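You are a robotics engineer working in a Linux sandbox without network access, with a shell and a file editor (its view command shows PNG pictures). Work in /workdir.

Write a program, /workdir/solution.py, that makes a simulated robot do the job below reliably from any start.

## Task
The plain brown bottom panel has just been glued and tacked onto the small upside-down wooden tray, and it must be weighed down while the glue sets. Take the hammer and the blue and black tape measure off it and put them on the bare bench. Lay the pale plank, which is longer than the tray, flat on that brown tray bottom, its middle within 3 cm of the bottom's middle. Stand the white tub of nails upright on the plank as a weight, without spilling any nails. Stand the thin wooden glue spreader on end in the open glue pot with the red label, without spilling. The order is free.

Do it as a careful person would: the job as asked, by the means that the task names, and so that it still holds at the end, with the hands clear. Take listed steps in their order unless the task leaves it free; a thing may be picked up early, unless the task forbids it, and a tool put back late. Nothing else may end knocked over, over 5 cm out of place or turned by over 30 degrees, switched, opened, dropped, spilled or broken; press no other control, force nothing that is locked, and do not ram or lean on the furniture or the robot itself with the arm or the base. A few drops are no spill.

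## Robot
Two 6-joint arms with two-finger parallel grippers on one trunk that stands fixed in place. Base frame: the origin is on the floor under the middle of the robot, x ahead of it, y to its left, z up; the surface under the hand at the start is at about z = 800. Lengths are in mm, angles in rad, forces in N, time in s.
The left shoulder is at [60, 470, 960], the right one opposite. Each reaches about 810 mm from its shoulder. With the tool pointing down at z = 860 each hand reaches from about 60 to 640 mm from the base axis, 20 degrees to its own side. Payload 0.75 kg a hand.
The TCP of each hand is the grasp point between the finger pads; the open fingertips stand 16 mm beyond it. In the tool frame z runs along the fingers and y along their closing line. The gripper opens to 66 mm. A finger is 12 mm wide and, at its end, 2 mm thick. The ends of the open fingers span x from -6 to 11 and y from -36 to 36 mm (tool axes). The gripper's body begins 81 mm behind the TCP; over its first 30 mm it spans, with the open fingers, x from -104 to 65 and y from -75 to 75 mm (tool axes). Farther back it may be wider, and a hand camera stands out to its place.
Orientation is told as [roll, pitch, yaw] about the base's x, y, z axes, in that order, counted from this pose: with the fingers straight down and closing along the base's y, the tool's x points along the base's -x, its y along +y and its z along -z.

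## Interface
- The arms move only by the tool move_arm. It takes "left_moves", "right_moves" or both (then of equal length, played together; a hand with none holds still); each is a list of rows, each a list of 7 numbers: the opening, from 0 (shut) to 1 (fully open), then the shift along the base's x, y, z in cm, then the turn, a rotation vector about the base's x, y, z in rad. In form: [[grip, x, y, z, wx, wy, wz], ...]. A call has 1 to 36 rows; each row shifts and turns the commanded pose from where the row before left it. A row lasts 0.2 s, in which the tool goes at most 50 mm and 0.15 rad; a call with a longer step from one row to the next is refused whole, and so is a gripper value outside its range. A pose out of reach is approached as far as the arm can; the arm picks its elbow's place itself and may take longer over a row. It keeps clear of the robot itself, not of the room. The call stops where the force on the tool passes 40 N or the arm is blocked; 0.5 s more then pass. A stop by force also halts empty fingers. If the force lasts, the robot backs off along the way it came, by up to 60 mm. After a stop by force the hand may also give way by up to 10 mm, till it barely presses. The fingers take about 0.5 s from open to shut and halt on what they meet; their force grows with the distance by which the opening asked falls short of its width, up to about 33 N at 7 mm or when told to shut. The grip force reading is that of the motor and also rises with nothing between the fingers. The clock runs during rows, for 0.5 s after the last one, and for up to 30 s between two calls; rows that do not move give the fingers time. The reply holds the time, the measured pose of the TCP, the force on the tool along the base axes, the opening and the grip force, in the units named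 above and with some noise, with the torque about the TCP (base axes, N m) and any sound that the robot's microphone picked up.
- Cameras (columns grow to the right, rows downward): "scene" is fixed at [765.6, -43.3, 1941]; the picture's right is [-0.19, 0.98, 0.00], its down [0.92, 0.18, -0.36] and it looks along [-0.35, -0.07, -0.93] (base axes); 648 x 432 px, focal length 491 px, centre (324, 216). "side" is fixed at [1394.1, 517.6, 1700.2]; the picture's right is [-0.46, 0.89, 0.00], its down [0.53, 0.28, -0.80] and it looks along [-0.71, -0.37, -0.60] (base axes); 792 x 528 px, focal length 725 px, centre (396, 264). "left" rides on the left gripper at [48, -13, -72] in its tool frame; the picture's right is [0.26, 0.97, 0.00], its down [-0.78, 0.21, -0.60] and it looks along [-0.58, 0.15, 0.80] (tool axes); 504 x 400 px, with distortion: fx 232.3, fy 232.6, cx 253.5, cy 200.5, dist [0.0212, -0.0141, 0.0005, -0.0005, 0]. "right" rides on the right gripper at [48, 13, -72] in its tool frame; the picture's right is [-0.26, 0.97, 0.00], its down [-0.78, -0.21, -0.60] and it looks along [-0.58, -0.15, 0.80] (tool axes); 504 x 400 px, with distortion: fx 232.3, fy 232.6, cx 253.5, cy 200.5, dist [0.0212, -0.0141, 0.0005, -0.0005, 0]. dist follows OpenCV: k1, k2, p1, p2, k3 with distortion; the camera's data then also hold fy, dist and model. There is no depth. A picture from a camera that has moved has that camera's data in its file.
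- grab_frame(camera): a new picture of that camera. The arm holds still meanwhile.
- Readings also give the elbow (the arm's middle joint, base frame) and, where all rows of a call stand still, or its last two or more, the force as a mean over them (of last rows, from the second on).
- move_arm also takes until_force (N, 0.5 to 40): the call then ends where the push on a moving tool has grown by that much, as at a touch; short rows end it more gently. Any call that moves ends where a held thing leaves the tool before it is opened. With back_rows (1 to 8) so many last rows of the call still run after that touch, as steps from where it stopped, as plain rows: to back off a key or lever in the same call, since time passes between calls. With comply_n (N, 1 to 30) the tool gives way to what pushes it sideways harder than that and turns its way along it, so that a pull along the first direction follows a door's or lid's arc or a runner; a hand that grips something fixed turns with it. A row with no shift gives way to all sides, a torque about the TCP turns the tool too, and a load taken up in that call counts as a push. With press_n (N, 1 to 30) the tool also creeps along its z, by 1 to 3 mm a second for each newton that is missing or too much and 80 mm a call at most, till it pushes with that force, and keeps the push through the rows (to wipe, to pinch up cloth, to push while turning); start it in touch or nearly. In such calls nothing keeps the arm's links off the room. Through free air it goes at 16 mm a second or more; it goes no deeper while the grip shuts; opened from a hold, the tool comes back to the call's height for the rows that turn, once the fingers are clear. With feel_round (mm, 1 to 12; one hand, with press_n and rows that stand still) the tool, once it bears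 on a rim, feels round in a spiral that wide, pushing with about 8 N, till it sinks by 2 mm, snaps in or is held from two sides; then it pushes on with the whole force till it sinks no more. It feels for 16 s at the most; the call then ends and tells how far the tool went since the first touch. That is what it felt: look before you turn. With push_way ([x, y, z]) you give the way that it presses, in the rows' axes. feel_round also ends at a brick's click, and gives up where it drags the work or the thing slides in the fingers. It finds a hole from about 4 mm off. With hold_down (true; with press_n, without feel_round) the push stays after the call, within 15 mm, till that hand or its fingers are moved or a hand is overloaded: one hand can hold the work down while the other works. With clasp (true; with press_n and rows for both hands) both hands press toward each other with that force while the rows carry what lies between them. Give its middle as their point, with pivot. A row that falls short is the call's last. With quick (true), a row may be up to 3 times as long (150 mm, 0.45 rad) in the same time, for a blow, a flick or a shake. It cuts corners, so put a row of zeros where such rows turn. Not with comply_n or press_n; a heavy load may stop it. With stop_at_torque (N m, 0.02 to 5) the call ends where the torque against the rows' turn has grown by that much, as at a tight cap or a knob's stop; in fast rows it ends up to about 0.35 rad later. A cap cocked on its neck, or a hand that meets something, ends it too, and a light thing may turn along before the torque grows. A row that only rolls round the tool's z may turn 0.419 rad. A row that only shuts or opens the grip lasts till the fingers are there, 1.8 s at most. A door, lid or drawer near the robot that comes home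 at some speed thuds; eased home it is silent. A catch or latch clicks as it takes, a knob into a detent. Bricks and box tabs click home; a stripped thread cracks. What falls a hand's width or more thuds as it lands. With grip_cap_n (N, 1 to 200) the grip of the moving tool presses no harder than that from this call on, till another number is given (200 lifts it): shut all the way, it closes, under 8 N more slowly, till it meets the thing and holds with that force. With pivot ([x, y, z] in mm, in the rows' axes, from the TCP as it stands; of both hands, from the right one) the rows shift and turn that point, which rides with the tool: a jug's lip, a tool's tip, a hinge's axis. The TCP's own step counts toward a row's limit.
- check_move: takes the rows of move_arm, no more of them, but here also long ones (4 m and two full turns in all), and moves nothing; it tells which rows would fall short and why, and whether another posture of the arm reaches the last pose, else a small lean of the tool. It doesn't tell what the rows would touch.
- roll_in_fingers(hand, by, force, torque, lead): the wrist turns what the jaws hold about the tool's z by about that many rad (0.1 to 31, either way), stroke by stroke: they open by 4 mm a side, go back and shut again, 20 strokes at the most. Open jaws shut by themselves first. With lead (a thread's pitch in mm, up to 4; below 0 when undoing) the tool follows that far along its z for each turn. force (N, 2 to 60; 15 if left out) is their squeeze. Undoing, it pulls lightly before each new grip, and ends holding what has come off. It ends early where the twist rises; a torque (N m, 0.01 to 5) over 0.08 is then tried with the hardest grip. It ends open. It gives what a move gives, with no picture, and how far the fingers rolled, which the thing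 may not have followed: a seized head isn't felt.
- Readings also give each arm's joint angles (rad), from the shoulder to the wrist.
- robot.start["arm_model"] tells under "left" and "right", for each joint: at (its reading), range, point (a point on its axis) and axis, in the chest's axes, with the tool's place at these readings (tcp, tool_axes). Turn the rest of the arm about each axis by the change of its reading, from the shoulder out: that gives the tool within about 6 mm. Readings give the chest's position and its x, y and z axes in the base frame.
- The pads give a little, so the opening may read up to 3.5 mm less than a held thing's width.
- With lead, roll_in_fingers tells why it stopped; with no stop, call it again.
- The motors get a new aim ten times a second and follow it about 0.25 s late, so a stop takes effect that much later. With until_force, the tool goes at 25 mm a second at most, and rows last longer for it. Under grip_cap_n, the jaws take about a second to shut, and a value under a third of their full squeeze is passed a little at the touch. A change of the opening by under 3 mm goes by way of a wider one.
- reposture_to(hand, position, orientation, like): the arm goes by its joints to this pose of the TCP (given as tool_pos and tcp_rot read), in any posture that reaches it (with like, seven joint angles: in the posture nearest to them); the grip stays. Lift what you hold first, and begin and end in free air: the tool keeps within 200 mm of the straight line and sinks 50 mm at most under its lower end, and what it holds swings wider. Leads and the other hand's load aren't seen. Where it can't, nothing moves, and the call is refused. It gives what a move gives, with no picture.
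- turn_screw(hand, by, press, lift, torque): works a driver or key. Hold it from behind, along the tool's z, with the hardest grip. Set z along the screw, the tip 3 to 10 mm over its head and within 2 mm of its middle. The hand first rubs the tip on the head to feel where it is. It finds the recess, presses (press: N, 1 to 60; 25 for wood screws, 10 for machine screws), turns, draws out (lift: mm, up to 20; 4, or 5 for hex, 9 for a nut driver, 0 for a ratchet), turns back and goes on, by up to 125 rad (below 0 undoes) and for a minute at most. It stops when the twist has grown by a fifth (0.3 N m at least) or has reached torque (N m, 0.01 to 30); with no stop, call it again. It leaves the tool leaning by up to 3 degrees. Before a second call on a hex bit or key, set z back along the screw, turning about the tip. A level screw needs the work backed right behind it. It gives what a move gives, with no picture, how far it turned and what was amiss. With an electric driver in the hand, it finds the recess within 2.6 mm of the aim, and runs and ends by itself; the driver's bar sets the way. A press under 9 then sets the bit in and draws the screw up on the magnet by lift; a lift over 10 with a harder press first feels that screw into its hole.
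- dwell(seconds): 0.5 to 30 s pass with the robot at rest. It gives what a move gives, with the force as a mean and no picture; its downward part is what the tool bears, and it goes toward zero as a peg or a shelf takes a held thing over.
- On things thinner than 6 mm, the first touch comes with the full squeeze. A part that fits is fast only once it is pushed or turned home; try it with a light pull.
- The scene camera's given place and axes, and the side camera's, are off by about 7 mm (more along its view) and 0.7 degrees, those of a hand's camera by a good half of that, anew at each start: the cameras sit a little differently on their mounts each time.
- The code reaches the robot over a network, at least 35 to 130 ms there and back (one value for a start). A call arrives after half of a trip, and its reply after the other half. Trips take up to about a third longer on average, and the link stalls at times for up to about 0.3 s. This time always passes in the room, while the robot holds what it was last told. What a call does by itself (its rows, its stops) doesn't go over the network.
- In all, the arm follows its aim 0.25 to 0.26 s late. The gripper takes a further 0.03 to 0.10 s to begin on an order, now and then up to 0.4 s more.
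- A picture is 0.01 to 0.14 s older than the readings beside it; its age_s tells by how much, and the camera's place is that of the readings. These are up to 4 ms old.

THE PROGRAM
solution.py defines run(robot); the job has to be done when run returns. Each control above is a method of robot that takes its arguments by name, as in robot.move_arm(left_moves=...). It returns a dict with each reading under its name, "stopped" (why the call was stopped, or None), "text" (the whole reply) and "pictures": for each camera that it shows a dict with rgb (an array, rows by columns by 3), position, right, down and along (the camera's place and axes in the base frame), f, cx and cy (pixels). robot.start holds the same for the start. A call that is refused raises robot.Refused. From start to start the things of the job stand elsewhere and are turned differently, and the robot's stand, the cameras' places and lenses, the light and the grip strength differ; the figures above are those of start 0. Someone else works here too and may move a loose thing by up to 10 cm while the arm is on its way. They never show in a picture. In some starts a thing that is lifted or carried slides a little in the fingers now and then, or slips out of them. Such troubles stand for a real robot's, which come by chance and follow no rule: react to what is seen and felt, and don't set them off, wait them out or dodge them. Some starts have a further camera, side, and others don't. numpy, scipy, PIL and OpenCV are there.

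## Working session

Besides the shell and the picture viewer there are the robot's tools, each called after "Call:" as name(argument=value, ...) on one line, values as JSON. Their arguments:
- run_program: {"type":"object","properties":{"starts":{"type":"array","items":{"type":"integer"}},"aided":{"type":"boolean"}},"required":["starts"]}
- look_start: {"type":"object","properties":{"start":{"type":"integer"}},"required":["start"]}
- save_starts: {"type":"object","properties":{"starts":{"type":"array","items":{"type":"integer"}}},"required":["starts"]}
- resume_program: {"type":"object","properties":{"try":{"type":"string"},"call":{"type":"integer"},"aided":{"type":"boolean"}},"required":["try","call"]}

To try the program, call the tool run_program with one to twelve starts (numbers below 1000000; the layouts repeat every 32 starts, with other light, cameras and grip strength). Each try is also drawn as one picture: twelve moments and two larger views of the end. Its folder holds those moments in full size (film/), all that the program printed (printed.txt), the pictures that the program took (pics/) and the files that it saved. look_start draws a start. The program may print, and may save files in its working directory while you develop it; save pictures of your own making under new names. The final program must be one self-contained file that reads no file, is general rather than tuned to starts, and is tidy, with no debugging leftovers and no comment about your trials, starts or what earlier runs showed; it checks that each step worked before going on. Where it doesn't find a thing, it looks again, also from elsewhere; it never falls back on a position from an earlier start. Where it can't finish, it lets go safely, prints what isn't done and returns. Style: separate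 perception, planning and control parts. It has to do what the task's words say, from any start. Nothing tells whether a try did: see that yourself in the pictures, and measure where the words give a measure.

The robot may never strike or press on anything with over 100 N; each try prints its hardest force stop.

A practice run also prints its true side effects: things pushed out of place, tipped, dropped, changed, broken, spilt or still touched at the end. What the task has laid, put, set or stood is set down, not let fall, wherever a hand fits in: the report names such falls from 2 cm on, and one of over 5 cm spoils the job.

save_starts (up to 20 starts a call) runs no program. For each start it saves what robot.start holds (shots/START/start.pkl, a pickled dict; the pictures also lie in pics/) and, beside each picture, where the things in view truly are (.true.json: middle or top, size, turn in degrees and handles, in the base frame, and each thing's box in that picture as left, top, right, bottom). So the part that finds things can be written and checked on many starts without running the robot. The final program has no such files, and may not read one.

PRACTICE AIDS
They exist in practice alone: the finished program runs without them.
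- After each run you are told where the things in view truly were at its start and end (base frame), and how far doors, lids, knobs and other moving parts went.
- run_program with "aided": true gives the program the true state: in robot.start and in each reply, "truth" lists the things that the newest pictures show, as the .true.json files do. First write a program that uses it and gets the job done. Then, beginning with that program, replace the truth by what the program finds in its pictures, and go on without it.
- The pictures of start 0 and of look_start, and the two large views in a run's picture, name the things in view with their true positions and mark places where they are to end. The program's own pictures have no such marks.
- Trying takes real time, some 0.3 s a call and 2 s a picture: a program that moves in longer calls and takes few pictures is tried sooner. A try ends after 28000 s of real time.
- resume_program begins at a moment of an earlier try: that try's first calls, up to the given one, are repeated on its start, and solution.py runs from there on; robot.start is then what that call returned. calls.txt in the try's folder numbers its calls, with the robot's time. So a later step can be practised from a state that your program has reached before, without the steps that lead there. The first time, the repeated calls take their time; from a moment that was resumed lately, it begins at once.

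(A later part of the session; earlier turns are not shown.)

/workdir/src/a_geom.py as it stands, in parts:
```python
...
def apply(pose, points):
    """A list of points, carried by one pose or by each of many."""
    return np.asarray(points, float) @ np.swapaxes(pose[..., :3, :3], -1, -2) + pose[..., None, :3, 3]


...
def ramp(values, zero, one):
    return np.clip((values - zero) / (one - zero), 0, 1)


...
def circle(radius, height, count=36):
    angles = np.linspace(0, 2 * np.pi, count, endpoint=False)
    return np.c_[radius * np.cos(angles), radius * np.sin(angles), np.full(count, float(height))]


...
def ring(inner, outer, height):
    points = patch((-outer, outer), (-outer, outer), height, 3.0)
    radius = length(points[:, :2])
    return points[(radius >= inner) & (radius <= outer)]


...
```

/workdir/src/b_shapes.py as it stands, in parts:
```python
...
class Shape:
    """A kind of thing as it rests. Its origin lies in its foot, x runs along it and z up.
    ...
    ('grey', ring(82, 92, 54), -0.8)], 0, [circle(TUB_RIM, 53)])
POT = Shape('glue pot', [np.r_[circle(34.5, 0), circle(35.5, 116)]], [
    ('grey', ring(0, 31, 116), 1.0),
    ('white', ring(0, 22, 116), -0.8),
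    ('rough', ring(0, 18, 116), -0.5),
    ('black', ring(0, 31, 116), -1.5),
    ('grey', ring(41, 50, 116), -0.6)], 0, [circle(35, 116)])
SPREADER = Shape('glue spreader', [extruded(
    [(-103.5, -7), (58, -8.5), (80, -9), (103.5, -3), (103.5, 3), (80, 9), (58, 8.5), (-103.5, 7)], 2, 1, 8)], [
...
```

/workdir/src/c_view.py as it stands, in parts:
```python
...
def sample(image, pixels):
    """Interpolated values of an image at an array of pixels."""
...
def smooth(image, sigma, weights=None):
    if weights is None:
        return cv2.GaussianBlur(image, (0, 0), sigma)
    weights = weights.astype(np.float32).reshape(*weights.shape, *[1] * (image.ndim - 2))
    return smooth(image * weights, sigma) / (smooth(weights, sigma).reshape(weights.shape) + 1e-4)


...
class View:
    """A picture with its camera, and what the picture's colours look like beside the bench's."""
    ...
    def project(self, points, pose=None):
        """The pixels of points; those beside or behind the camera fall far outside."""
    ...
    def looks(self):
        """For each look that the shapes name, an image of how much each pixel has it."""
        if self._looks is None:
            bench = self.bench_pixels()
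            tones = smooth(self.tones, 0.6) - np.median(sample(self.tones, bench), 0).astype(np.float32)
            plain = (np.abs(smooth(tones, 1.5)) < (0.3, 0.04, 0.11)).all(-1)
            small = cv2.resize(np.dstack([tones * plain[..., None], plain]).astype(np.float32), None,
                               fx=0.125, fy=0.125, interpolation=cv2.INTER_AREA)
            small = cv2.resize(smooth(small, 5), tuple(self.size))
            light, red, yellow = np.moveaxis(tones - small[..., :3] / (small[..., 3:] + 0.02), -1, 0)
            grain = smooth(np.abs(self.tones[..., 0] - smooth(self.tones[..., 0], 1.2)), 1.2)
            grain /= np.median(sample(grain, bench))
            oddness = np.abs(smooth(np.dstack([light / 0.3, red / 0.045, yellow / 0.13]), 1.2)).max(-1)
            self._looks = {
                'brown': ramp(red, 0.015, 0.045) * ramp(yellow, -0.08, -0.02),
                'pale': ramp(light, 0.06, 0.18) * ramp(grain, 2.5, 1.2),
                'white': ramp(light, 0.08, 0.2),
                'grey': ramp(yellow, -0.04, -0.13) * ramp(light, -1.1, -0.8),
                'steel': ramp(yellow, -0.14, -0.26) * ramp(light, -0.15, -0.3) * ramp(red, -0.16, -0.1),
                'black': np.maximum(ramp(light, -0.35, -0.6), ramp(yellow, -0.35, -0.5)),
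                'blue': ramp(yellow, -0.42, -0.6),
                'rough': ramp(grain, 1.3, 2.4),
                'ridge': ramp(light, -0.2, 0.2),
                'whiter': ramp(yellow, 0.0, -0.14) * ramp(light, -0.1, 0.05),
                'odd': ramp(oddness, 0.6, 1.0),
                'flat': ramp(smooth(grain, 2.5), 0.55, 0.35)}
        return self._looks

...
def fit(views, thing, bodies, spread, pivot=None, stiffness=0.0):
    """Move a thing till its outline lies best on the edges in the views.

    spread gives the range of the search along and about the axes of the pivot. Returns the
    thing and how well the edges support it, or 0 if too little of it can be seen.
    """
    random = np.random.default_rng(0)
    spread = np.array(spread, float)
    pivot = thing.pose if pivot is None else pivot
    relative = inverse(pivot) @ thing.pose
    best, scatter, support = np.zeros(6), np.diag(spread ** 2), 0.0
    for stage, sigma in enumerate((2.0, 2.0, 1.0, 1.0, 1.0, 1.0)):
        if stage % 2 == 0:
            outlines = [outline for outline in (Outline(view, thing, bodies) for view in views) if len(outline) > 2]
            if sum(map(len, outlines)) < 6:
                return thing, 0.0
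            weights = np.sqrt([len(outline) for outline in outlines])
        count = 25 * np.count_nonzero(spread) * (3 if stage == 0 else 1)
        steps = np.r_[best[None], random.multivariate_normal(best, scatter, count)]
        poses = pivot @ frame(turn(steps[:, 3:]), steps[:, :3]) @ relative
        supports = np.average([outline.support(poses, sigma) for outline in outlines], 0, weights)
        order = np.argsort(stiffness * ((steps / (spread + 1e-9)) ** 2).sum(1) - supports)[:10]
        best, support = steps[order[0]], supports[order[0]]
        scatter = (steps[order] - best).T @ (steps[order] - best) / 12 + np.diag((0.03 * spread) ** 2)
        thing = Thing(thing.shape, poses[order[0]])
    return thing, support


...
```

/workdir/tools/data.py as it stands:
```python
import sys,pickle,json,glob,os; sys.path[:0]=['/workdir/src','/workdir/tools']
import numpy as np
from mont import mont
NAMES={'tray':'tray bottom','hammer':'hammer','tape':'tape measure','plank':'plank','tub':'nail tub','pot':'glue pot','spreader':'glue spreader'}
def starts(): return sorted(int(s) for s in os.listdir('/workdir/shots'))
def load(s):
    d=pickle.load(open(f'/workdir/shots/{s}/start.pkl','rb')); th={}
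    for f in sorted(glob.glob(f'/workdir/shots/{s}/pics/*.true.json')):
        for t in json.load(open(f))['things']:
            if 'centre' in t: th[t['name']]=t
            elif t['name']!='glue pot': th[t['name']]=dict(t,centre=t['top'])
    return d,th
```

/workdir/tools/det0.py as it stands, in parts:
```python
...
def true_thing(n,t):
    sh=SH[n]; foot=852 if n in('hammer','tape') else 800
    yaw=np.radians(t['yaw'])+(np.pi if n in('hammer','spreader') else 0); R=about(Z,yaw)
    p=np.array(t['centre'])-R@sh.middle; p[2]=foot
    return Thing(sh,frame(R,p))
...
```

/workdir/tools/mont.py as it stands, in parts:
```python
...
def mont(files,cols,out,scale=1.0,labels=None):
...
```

View /workdir/start0/pics/000_scene.png

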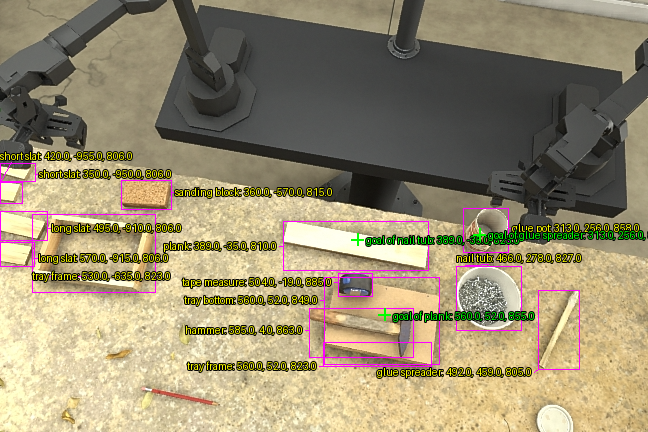

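```bash
cd /workdir; cat tools/mont.py; cat solution.py | head -150; cat shots/0/pics/*scene.true.json | head -60
```

```text
import cv2,sys,numpy as np
def mont(files,cols,out,scale=1.0,labels=None):
    ims=[cv2.imread(f) if isinstance(f,str) else f for f in files]
    h=max(i.shape[0] for i in ims); w=max(i.shape[1] for i in ims)
    rows=(len(ims)+cols-1)//cols
    M=np.zeros((rows*h,cols*w,3),np.uint8)
    for k,i in enumerate(ims):
        i=i.copy()
        if labels: cv2.putText(i,str(labels[k]),(5,20),0,0.7,(0,255,255),2)
        M[k//cols*h:k//cols*h+i.shape[0],k%cols*w:k%cols*w+i.shape[1]]=i
    if scale!=1: M=cv2.resize(M,None,fx=scale,fy=scale,interpolation=cv2.INTER_AREA if scale<1 else cv2.INTER_CUBIC)
    cv2.imwrite(out,M)
import numpy as np
import cv2
from scipy.spatial.transform import Rotation

TOOL_DOWN = np.diag([-1.0, 1.0, -1.0])


def turn(vector):
    """Rotation matrix of a rotation vector."""
    return cv2.Rodrigues(np.asarray(vector, float))[0]


def turn_vector(matrix):
    return Rotation.from_matrix(matrix).as_rotvec()


def frame(rotation=None, origin=(0, 0, 0)):
    pose = np.eye(4)
    if rotation is not None:
        pose[:3, :3] = rotation
    pose[:3, 3] = origin
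    return pose


def inverse(pose):
    return frame(pose[:3, :3].T, -pose[:3, :3].T @ pose[:3, 3])


def apply(pose, points):
    return np.asarray(points, float) @ pose[:3, :3].T + pose[:3, 3]


def difference(start, end):
    """Shift and turn (base axes) that lead from one pose to another."""
    return np.r_[end[:3, 3] - start[:3, 3], turn_vector(end[:3, :3] @ start[:3, :3].T)]


def moved(pose, step):
    step = np.r_[step, np.zeros(6 - len(step))]
    return frame(turn(step[3:]) @ pose[:3, :3], pose[:3, 3] + step[:3])


class Chain:
    """Kinematics of one arm, from the robot's own description of it."""

    def __init__(self, model, chest):
        self.used = [i for i, axis in enumerate(model['axis']) if np.any(axis)]
        self.rest = np.array(model['at'])[self.used]
        self.limits = np.array(model['range'])[self.used]
        self.points = apply(chest, np.array(model['point'])[self.used])
        axes = np.array(model['axis'])[self.used] @ chest[:3, :3].T
        self.axes = axes / np.linalg.norm(axes, axis=1, keepdims=True)
        tool = Rotation.from_matrix(np.array(model['tool_axes']).T).as_matrix()
        self.tool = chest @ frame(tool, model['tcp'])

    def links(self, joints):
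        """Tool pose, and a point and the axis of every joint."""
        carried, points, axes = np.eye(4), [], []
        for point, axis, angle in zip(self.points, self.axes, joints - self.rest):
            points.append(carried[:3, :3] @ point + carried[:3, 3])
            axes.append(carried[:3, :3] @ axis)
            rotation = turn(axis * angle)
            carried = carried @ frame(rotation, point - rotation @ point)
        return carried @ self.tool, np.array(points), np.array(axes)

    def pose(self, joints):
        return self.links(joints)[0]

    def jacobian(self, joints):
        tool, points, axes = self.links(joints)
        return np.r_[np.cross(axes, tool[:3, 3] - points).T, axes.T]

    def solve(self, pose, joints):
        joints = np.array(joints, float)
        for _ in range(40):
            error = difference(self.pose(joints), pose)
            if np.abs(error[:3]).max() < 0.02 and np.abs(error[3:]).max() < 1e-4:
                return joints
            step = np.linalg.lstsq(self.jacobian(joints), error, rcond=None)[0]
            joints += step / max(1, np.abs(step).max() / 0.3)
        return None

import pickle, time
def rpose(r,h): return frame(Rotation.from_euler('xyz',r[h+'_tcp_rot']).as_matrix()@TOOL_DOWN, r[h+'_tool_pos'])
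def run(robot):
    s=robot.start; log=[dict(kind='start',r=s)]
    H=('left','right')
    cmd={h:frame(TOOL_DOWN,s[h+'_tool_pos']) for h in H}
    def go(t,grip=1,speed=40):
        d={h:difference(cmd[h],p) for h,p in t.items()}
        n=int(max(max(np.linalg.norm(a[:3])/speed,np.linalg.norm(a[3:])/0.13) for a in d.values()))+1
        r=robot.move_arm(**{h+'_moves':[[grip,*(a[:3]/n/10),*(a[3:]/n)]]*n for h,a in d.items()})
        cmd.update(t)
        log.append(dict(kind='move',r=r,cmd=dict(cmd)))
        if r['stopped']: print('STOP',r['stopped'])
    def grab(c):
        r=robot.grab_frame(camera=c)
        log.append(dict(kind='pic',cam=c,r=r)); return r
    def P(p,yaw,lean=(0,0)): return frame(turn([lean[0],lean[1],0])@turn([0,0,yaw])@TOOL_DOWN,p)
    go({'left':P((330,470,1120),0),'right':P((330,-470,1120),0)})
    go({'left':P((130,770,1120),1.2),'right':P((130,-770,1120),-1.2)})
    th={t['name']:dict(t,centre=t.get('centre',t.get('top'))) for t in grab('scene')['truth']}; grab('side')
    go({'left':P((330,470,1100),0),'right':P((330,-470,1100),0)})
    C=lambda n:np.array(th[n]['centre'])
    def view(h,target,yaw,back,z,lean=0):
        d=np.array([np.cos(yaw),np.sin(yaw),0]); p=target-back*d; p[2]=z
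        ax=np.cross(d,[0,0,1])*lean
        go({h:P(p,yaw,ax[:2])}); grab(h)
    view('right',C('tape measure'),0,60,980)
    view('right',C('tape measure'),0,110,930,0.5)
    view('right',C('tape measure'),0.8,70,970,0.2)
    view('right',C('tape measure'),1.57,110,930,0.5)
    view('right',C('hammer'),1.0,30,990,0.3)
    view('right',C('hammer')+[0,40,0],0.3,60,980,0.3)
    view('right',C('plank'),0,10,980,0)
    view('right',C('plank'),1.57,10,900,0)
    go({'right':P((330,-200,1050),0)})
    view('left',C('nail tub'),-0.6,0,1000,0)
    view('left',C('nail tub'),-0.6,40,960,0.2)
    view('left',C('nail tub'),-1.57,150,960,0.3)
    view('left',C('glue pot'),-1.0,0,1000,0)
    view('left',C('glue pot'),-1.57,150,970,0.2)
    view('left',C('glue spreader'),0,20,980,0)
    y=np.radians(th['glue spreader']['yaw']); y=(y+np.pi/2)%np.pi-np.pi/2
    view('left',C('glue spreader'),y,10,900,0)
    view('left',C('glue spreader'),y-np.sign(y)*1.57,20,900,0)
    go({'left':P((330,400,1050),0)})
    go({'left':P((330,130,1060),-1.57,(-0.7,0)),'right':P((330,-50,980),0)}); grab('left')
    go({'right':P((330,-50,980),-1.57)}); grab('left'); grab('side')
    go({'right':P((330,-80,980),1.57)}); grab('left')
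    for g in (0.75,0.5,0.25,0):
        go({'left':P((330,400,1000),0),'right':P((400,-400,950),0)},g); grab('right'); grab('left')
    pickle.dump(log,open('log.pkl','wb'))
{"time_s": 0.0, "things": [{"name": "tape measure", "centre": [504.0, -19.0, 885.0], "size": [72.0, 32.0, 67.0], "yaw": -85.0, "tilt": 1, "foot_top_z": [852.0, 919.0], "box": [338, 273, 372, 296]}, {"name": "concrete bench", "top": [980.0, 60.0, 800.0], "size": [2220.0, 1360.0], "yaw": 90.0}, {"name": "hammer", "centre": [585.0, 4.0, 863.0], "size": [219.0, 95.0, 23.0], "yaw": 90.0, "tilt": 0, "foot_top_z": [851.0, 875.0], "box": [309, 308, 413, 357]}, {"name": "plank", "centre": [389.0, -35.0, 810.0], "size": [343.0, 54.0, 20.0], "yaw": 90.0, "tilt": 0, "foot_top_z": [800.0, 820.0], "box": [283, 221, 428, 270]}, {"name": "tray bottom", "centre": [560.0, 52.0, 849.0], "size": [237.0, 151.0, 6.0], "yaw": 90.0, "tilt": 0, "foot_top_z": [846.0, 852.0], "box": [324, 277, 439, 364]}, {"name": "nail tub", "centre": [466.0, 278.0, 827.0], "size": [137.0, 135.0, 55.0], "yaw": -29.0, "tilt": 0, "foot_top_z": [800.0, 855.0], "box": [456, 266, 521, 330]}, {"name": "glue spreader", "centre": [492.0, 459.0, 805.0], "size": [207.0, 20.0, 10.0], "yaw": -22.0, "tilt": 0, "foot_top_z": [800.0, 810.0], "box": [538, 290, 579, 369]}, {"name": "glue pot", "top": [313.0, 256.0, 804.0], "size": [46.0, 46.0], "yaw": 158.0}, {"name": "glue pot", "centre": [313.0, 256.0, 858.0], "size": [70.0, 70.0, 116.0], "yaw": 158.0, "tilt": 0, "foot_top_z": [800.0, 916.0], "box": [463, 208, 508, 252]}, {"name": "sanding block", "centre": [360.0, -570.0, 815.0], "size": [110.0, 62.0, 30.0], "yaw": 98.0, "tilt": 0, "foot_top_z": [800.0, 830.0], "box": [121, 180, 171, 209]}, {"name": "tray frame", "centre": [530.0, -635.0, 823.0], "size": [236.0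, 150.0, 46.0], "yaw": 94.0, "tilt": 0, "foot_top_z": [800.0, 846.0], "box": [32, 214, 155, 292]}, {"name": "long slat", "centre": [495.0, -910.0, 806.0], "size": [236.0, 46.0, 12.0], "yaw": 88.0, "tilt": 0, "foot_top_z": [800.0, 812.0], "box": [0, 211, 47, 240]}, {"name": "tray frame", "centre": [560.0, 52.0, 823.0], "size": [236.0, 150.0, 46.0], "yaw": 90.0, "tilt": 0, "foot_top_z": [800.0, 846.0], "box": [323, 342, 431, 366]}, {"name": "short slat", "centre": [350.0, -950.0, 806.0], "size": [126.0, 46.0, 12.0], "yaw": 86.0, "tilt": 0, "foot_top_z": [800.0, 812.0], "box": [0, 163, 35, 181]}, {"name": "short slat", "centre": [420.0, -955.0, 806.0], "size": [126.0, 46.0, 12.0], "yaw": 93.0, "tilt": 0, "foot_top_z": [800.0, 812.0], "box": [0, 182, 22, 203]}, {"name": "long slat", "centre": [570.0, -915.0, 806.0], "size": [236.0, 46.0, 12.0], "yaw": 92.0, "tilt": 0, "foot_top_z": [800.0, 812.0], "box": [0, 242, 34, 266]}]}
```

```bash
cd /workdir/tools; export OMP_NUM_THREADS=1; cat > crops.py <<'E'
from det0 import *
def crops(n,half,scale,count,cols,out,skip=0):
    ims=[];lab=[]
    for s in starts()[skip:]:
        d,th=load(s); v=View(d['pictures']['scene'])
        if NAMES[n] not in th: continue
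        dark=cv2.morphologyEx((v.rgb.max(2)<100).astype(np.uint8),cv2.MORPH_OPEN,np.ones((5,5)))
        n_,l,st,_=cv2.connectedComponentsWithStats(dark); arm=(st[l,4]>2500)&(l>0); arm=cv2.dilate(arm.astype(np.uint8),np.ones((3,3))).astype(np.float32)
        t=true_thing(n,th[NAMES[n]]); occ=sample(arm,v.project(apply(t.pose,t.shape.skin))).mean()
        if occ>0.25: continue
        c=v.project(apply(t.pose,[t.shape.middle]))[0]
        im=cv2.getRectSubPix(v.rgb[...,::-1].copy(),(2*half,2*half),tuple(map(float,c)))
        ims.append(cv2.resize(im,None,fx=scale,fy=scale,interpolation=cv2.INTER_CUBIC)); lab.append(s)
        if len(ims)==count: break
    mont(ims,cols,out,labels=lab)
if __name__=='__main__':
    crops(sys.argv[1],*map(int,sys.argv[2:6]),'/workdir/view/crops.png',int(sys.argv[6]) if len(sys.argv)>6 else 0)
E
python3 crops.py pot 36 3 35 7
```

```text
(no output)
```

View /workdir/view/crops.png

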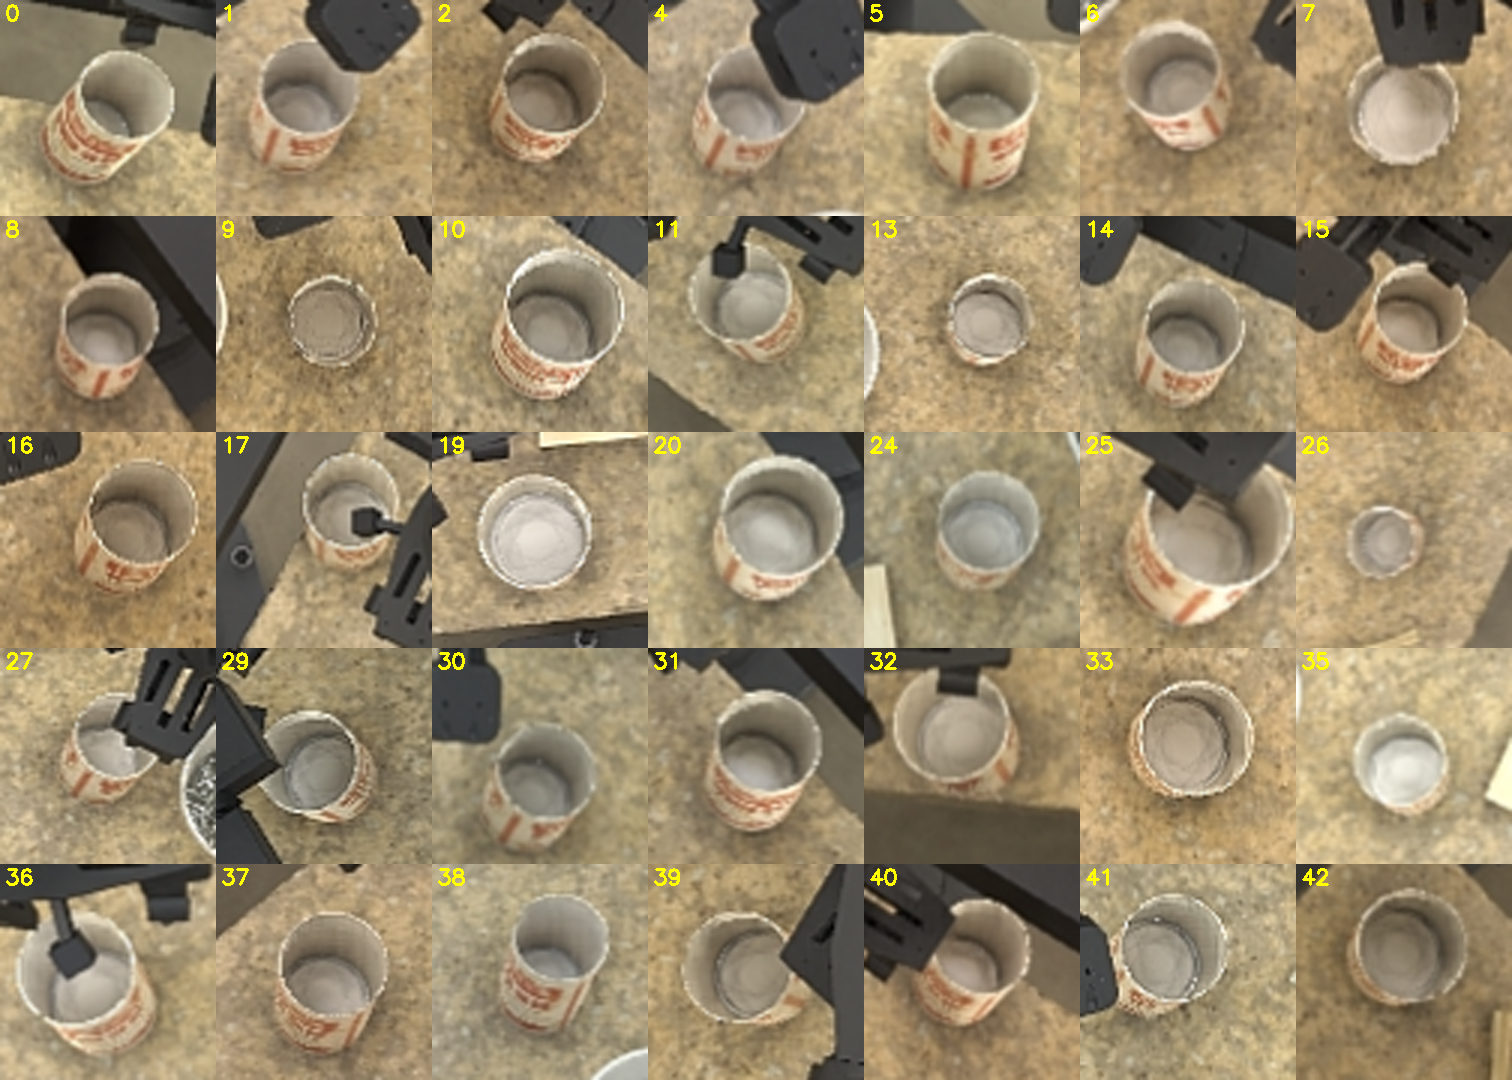

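```bash
cd /workdir; export OMP_NUM_THREADS=1; python3 - <<'E'
import re
p='src/b_shapes.py'; s=open(p).read()
a=s.index("POT = Shape"); b=s.index("SPREADER = Shape")
s=s[:a]+"""POT = Shape('glue pot', [np.r_[circle(34.5, 0), circle(35.5, 116)]], [
    ('grey', ring(0, 30, 116), 0.6),
    ('line', circle(34.5, 116, 72), 1.2),
    ('line', ring(39, 44, 116), -0.6),
    ('line', ring(0, 30, 116), -0.6),
    ('rough', ring(0, 18, 116), -0.3)], 0, [circle(35, 116)])
"""+s[b:]
open(p,'w').write(s)
p='src/c_view.py'; s=open(p).read()
s=s.replace("""                'flat': ramp(smooth(grain, 2.5), 0.55, 0.35)}""","""                'line': ramp(smooth(light - cv2.morphologyEx(light, cv2.MORPH_OPEN, np.ones((5, 5))), 0.6), 0.03, 0.16)}""")
s=s.replace("if sum(map(len, outlines)) < 6:","if sum(map(len, outlines)) < 4:")
open(p,'w').write(s)
E
cd tools; time python3 det0.py pot hammer spreader
```

```text
pot 40 time [0.16 0.11] 
  good sup [0.57 0.62 0.69 0.73 0.74] like [0.59 0.82 1.13 1.35 1.49] yawerr [0. 0. 0. 0. 0.]
  bad  sup [0.41 0.5  0.63 0.73 0.76] like [0.47 0.49 0.6  0.84 0.9 ] margin [-0.23  0.08  0.28  0.57  0.7 ]
  worst [(0.64, 0.9, -0.23, 17.0, 643.65, 433.98), (0.67, 0.63, 0.04, 500028.0, 693.1, 394.97), (0.61, 0.73, 0.08, 1026.0, 435.27, 97.05)]
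hammer 92 time [1.39 0.09] 
  good sup [0.65 0.67 0.7  0.74 0.77] like [0.54 0.67 0.89 0.98 0.99] yawerr [0.   0.05 0.56 1.74 3.11]
  bad  sup [0.29 0.34 0.44 0.54 0.59] like [0.17 0.49 0.66 0.87 0.91] margin [0.1  0.21 0.36 0.5  0.64]
  worst [(0.56, 0.84, 0.1, 47.0, 368.09, -356.87), (0.57, 0.85, 0.19, 500035.0, 282.2, -56.2), (0.45, 0.91, 0.2, 6.0, 501.07, -13.31)]
spreader 78 time [1.19 0.07] 
  good sup [0.52 0.57 0.61 0.68 0.71] like [0.82 0.93 1.05 1.12 1.18] yawerr [0.02 0.08 0.58 1.96 2.77]
  bad  sup [0.29 0.47 0.69 0.76 0.79] like [0.31 0.51 0.78 1.03 1.14] margin [-0.19 -0.13  0.06  0.37  0.69]
  worst [(0.72, 1.13, -0.19, 500028.0, 589.04, -653.06), (0.79, 0.95, -0.16, 51.0, 393.49, -706.69), (0.71, 1.1, -0.15, 18.0, 540.98, -648.55)]
real	2m33.879s
user	4m51.730s
sys	0m3.448s
```

```bash
cd /workdir/tools; export OMP_NUM_THREADS=1; python3 crops.py spreader 60 2 24 6; python3 - <<'E'
import pickle,numpy as np
res=pickle.load(open('/tmp/det.pkl','rb'))
for s,n,occ,R,a,b in res:
    if n!='spreader' or occ>0.03: continue
    g=max([r for r in R if r[0]],key=lambda r:r[1]+r[2]/2); w=[r for r in R if not r[0] and r[5][1]>-500]
    if w:
        w=max(w,key=lambda r:r[1]+r[2]/2); m=g[1]+g[2]/2-w[1]-w[2]/2
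        if m<0.15: print(s,round(m,2),round(w[1],2),round(w[2],2),w[5].round(),w[3].round(),round(w[4]))
E
```

```text
1 -0.03 0.76 0.82 [604. 762. 800.] [184. 337.   0.] 62
30 0.12 0.52 0.76 [413. 409. 800.] [52.  1.  0.] 1
```

View /workdir/view/crops.png

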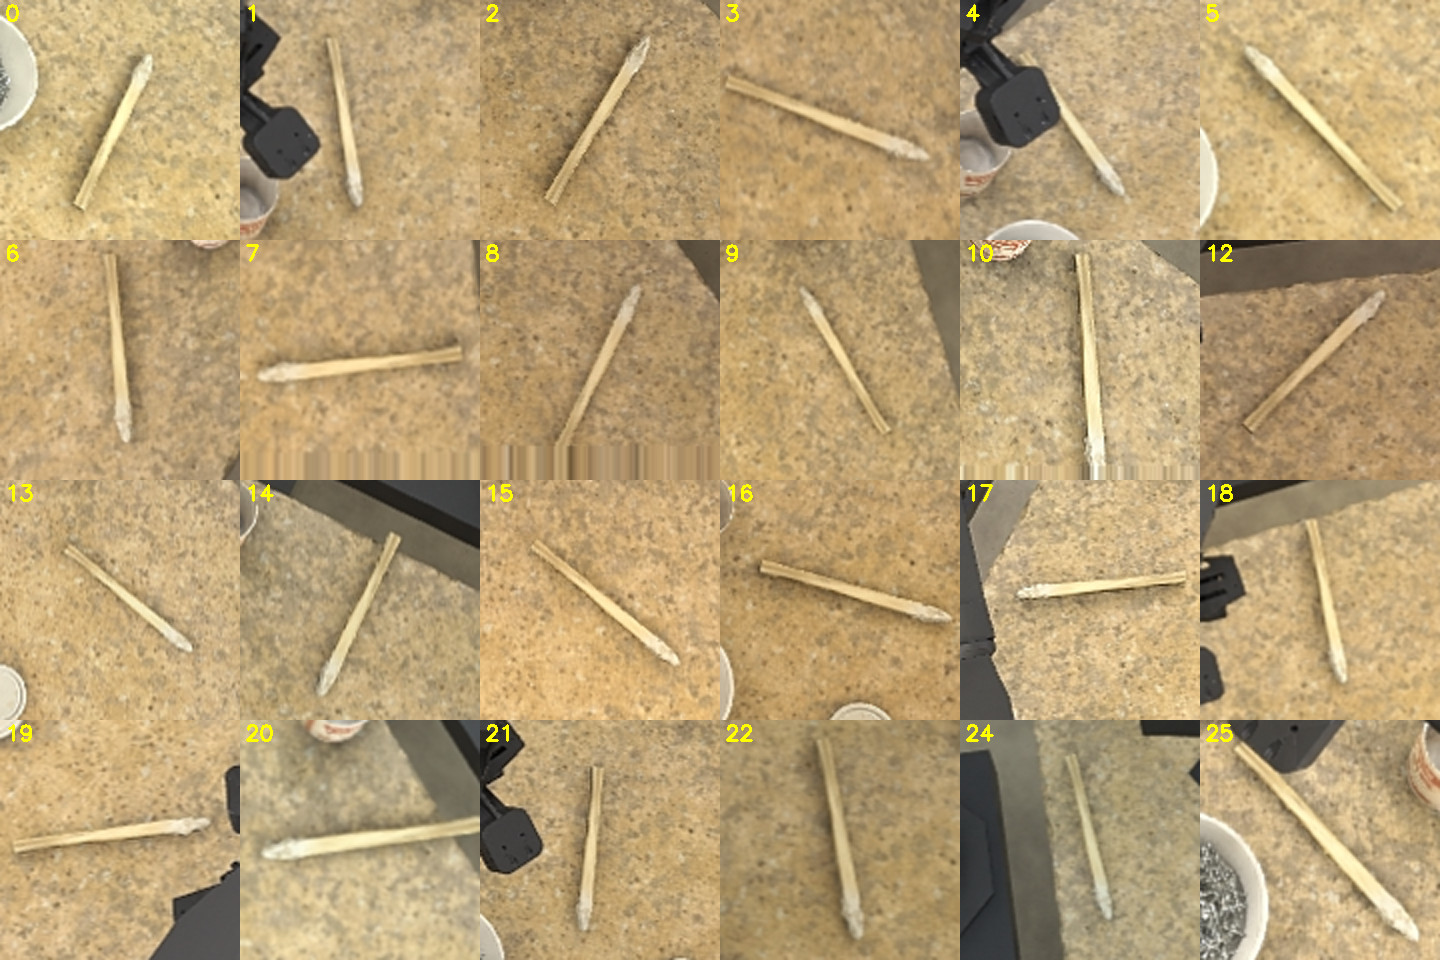

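```bash
cd /workdir/tools; python3 - <<'E'
from data import *
np.set_printoptions(suppress=True,linewidth=150,precision=3)
d,_=load(0)
for h in('left','right'):
    for k,v in d['arm_model'][h].items(): print(h,k,np.array(v).tolist())
print([k for k in d])
C=np.array([np.r_[load(s)[0]['chest position'],np.array(load(s)[0]['chest axes'])[0]] for s in starts()[::4]]); print(C.min(0),C.max(0))
P=np.array([np.r_[load(s)[0]['left_tool_pos'],load(s)[0]['right_tool_pos']] for s in starts()]); print(P.min(0),P.max(0))
log=pickle.load(open('/workdir/runs/010_start17/log.pkl','rb'))
print(log[5]['r']['text'])
E
```

```text
left at [0.66689, -0.05376, 0.0, 1.69786, 0.0, 1.50587, 0.66445]
left range [[-3.05433, 3.05433], [-1.81514, 1.22173], [0.0, 0.0], [0.03491, 3.10669], [-3.05433, 3.05433], [-1.8326, 2.19911], [-3.05433, 3.05433]]
left point [[60.0, 470.0, -48.0], [60.0, 470.0, 0.0], [60.0, 470.0, 0.0], [94.0, 443.2, 302.8], [250.8, 319.8, 288.1], [329.1, 258.1, 280.8], [328.4, 258.6, 176.1]]
left axis [[0.0, 0.0, -1.0], [0.6186, 0.7857, 0.0], [0.0, 0.0, 0.0], [0.6186, 0.7857, 0.0], [-0.7836, 0.6169, 0.0731], [0.6186, 0.7857, 0.0], [0.0065, -0.0051, 1.0]]
left slides [False, False, False, False, False, False, False]
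left tcp [327.9, 259.1, 81.1]
left tool_axes [[-1.0, 0.0017, 0.0058], [0.0017, 1.0, 0.0051], [-0.0058, 0.0051, -1.0]]
right at [-0.52168, 0.04084, 0.0, 1.52507, -0.0007, 1.61181, -0.52168]
right range [[-3.05433, 3.05433], [-1.81514, 1.22173], [0.0, 0.0], [0.03491, 3.10669], [-3.05433, 3.05433], [-1.8326, 2.19911], [-3.05433, 3.05433]]
right point [[60.0, -470.0, -48.1], [60.0, -470.0, 0.0], [60.0, -470.0, 0.0], [122.2, -505.8, 297.3], [295.6, -605.4, 298.3], [382.3, -655.3, 298.7], [379.0, -653.5, 194.1]]
right axis [[0.0, 0.0, 1.0], [0.4984, 0.867, 0.0], [0.0, 0.0, 0.0], [0.4984, 0.867, 0.0], [0.8669, -0.4984, 0.0048], [0.4984, 0.867, -0.0006], [-0.0317, 0.0175, -0.9993]]
right slides [False, False, False, False, False, False, False]
right tcp [376.1, -651.8, 99.1]
right tool_axes [[-0.9995, 0.0005, 0.0309], [0.0011, 0.9998, 0.0175], [-0.0309, 0.0175, -0.9994]]
['stopped', 'text', 'time_s', 'left_tool_pos', 'left_tcp_rot', 'left_contact_force', 'left_torque', 'left_opening', 'left_grasp_force', 'left_joint angles', 'left_elbow', 'right_tool_pos', 'right_tcp_rot', 'right_contact_force', 'right_torque', 'right_opening', 'right_grasp_force', 'right_joint angles', 'right_elbow', 'chest position', 'chest axes', 'pictures', 'arm_model']
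[ -0.2  -0.2 959.8   1.    0.    0. ] [  0.1   0.1 960.2   1.    0.    0. ]
[ 260.8   54.7 1003.9  262.5 -757.1  991.7] [ 461.8  397.5 1137.5  425.7    4.5 1127.4]
time_s: 8.2
left_tool_pos: [325.7, 472.8, 1104.4]
left_tcp_rot: [-0.007, 0.011, 0.004]
left_contact_force: [-10.7, 0.9, -8.1]
left_torque: [0.05, 0.31, 0.02]
left_opening: 65.9
left_grasp_force: 0.0
left_joint angles: [-0.016, -0.293, 0.0, 1.731, 0.007, 1.716, -0.012]
left_elbow: [31.0, 470.0, 1264.5]
right_tool_pos: [326.3, -469.1, 1103.6]
right_tcp_rot: [0.009, 0.011, 0.0]
right_contact_force: [-10.2, -0.5, -7.2]
right_torque: [0.07, 0.41, 0.04]
right_opening: 66.1
right_grasp_force: 0.0
right_joint angles: [-0.003, -0.291, 0.0, 1.731, 0.009, 1.712, -0.002]
right_elbow: [31.3, -469.0, 1260.6]
left joints allow a turn about the tool's z of: [2.967, -2.967]
right joints allow a turn about the tool's z of: [2.967, -2.967]
chest position: [0.0, -0.0, 960.1]
chest axes: [[1.0, 0.0, 0.0], [0.0, 1.0, 0.0], [0.0, 0.0, 1.0]]
```

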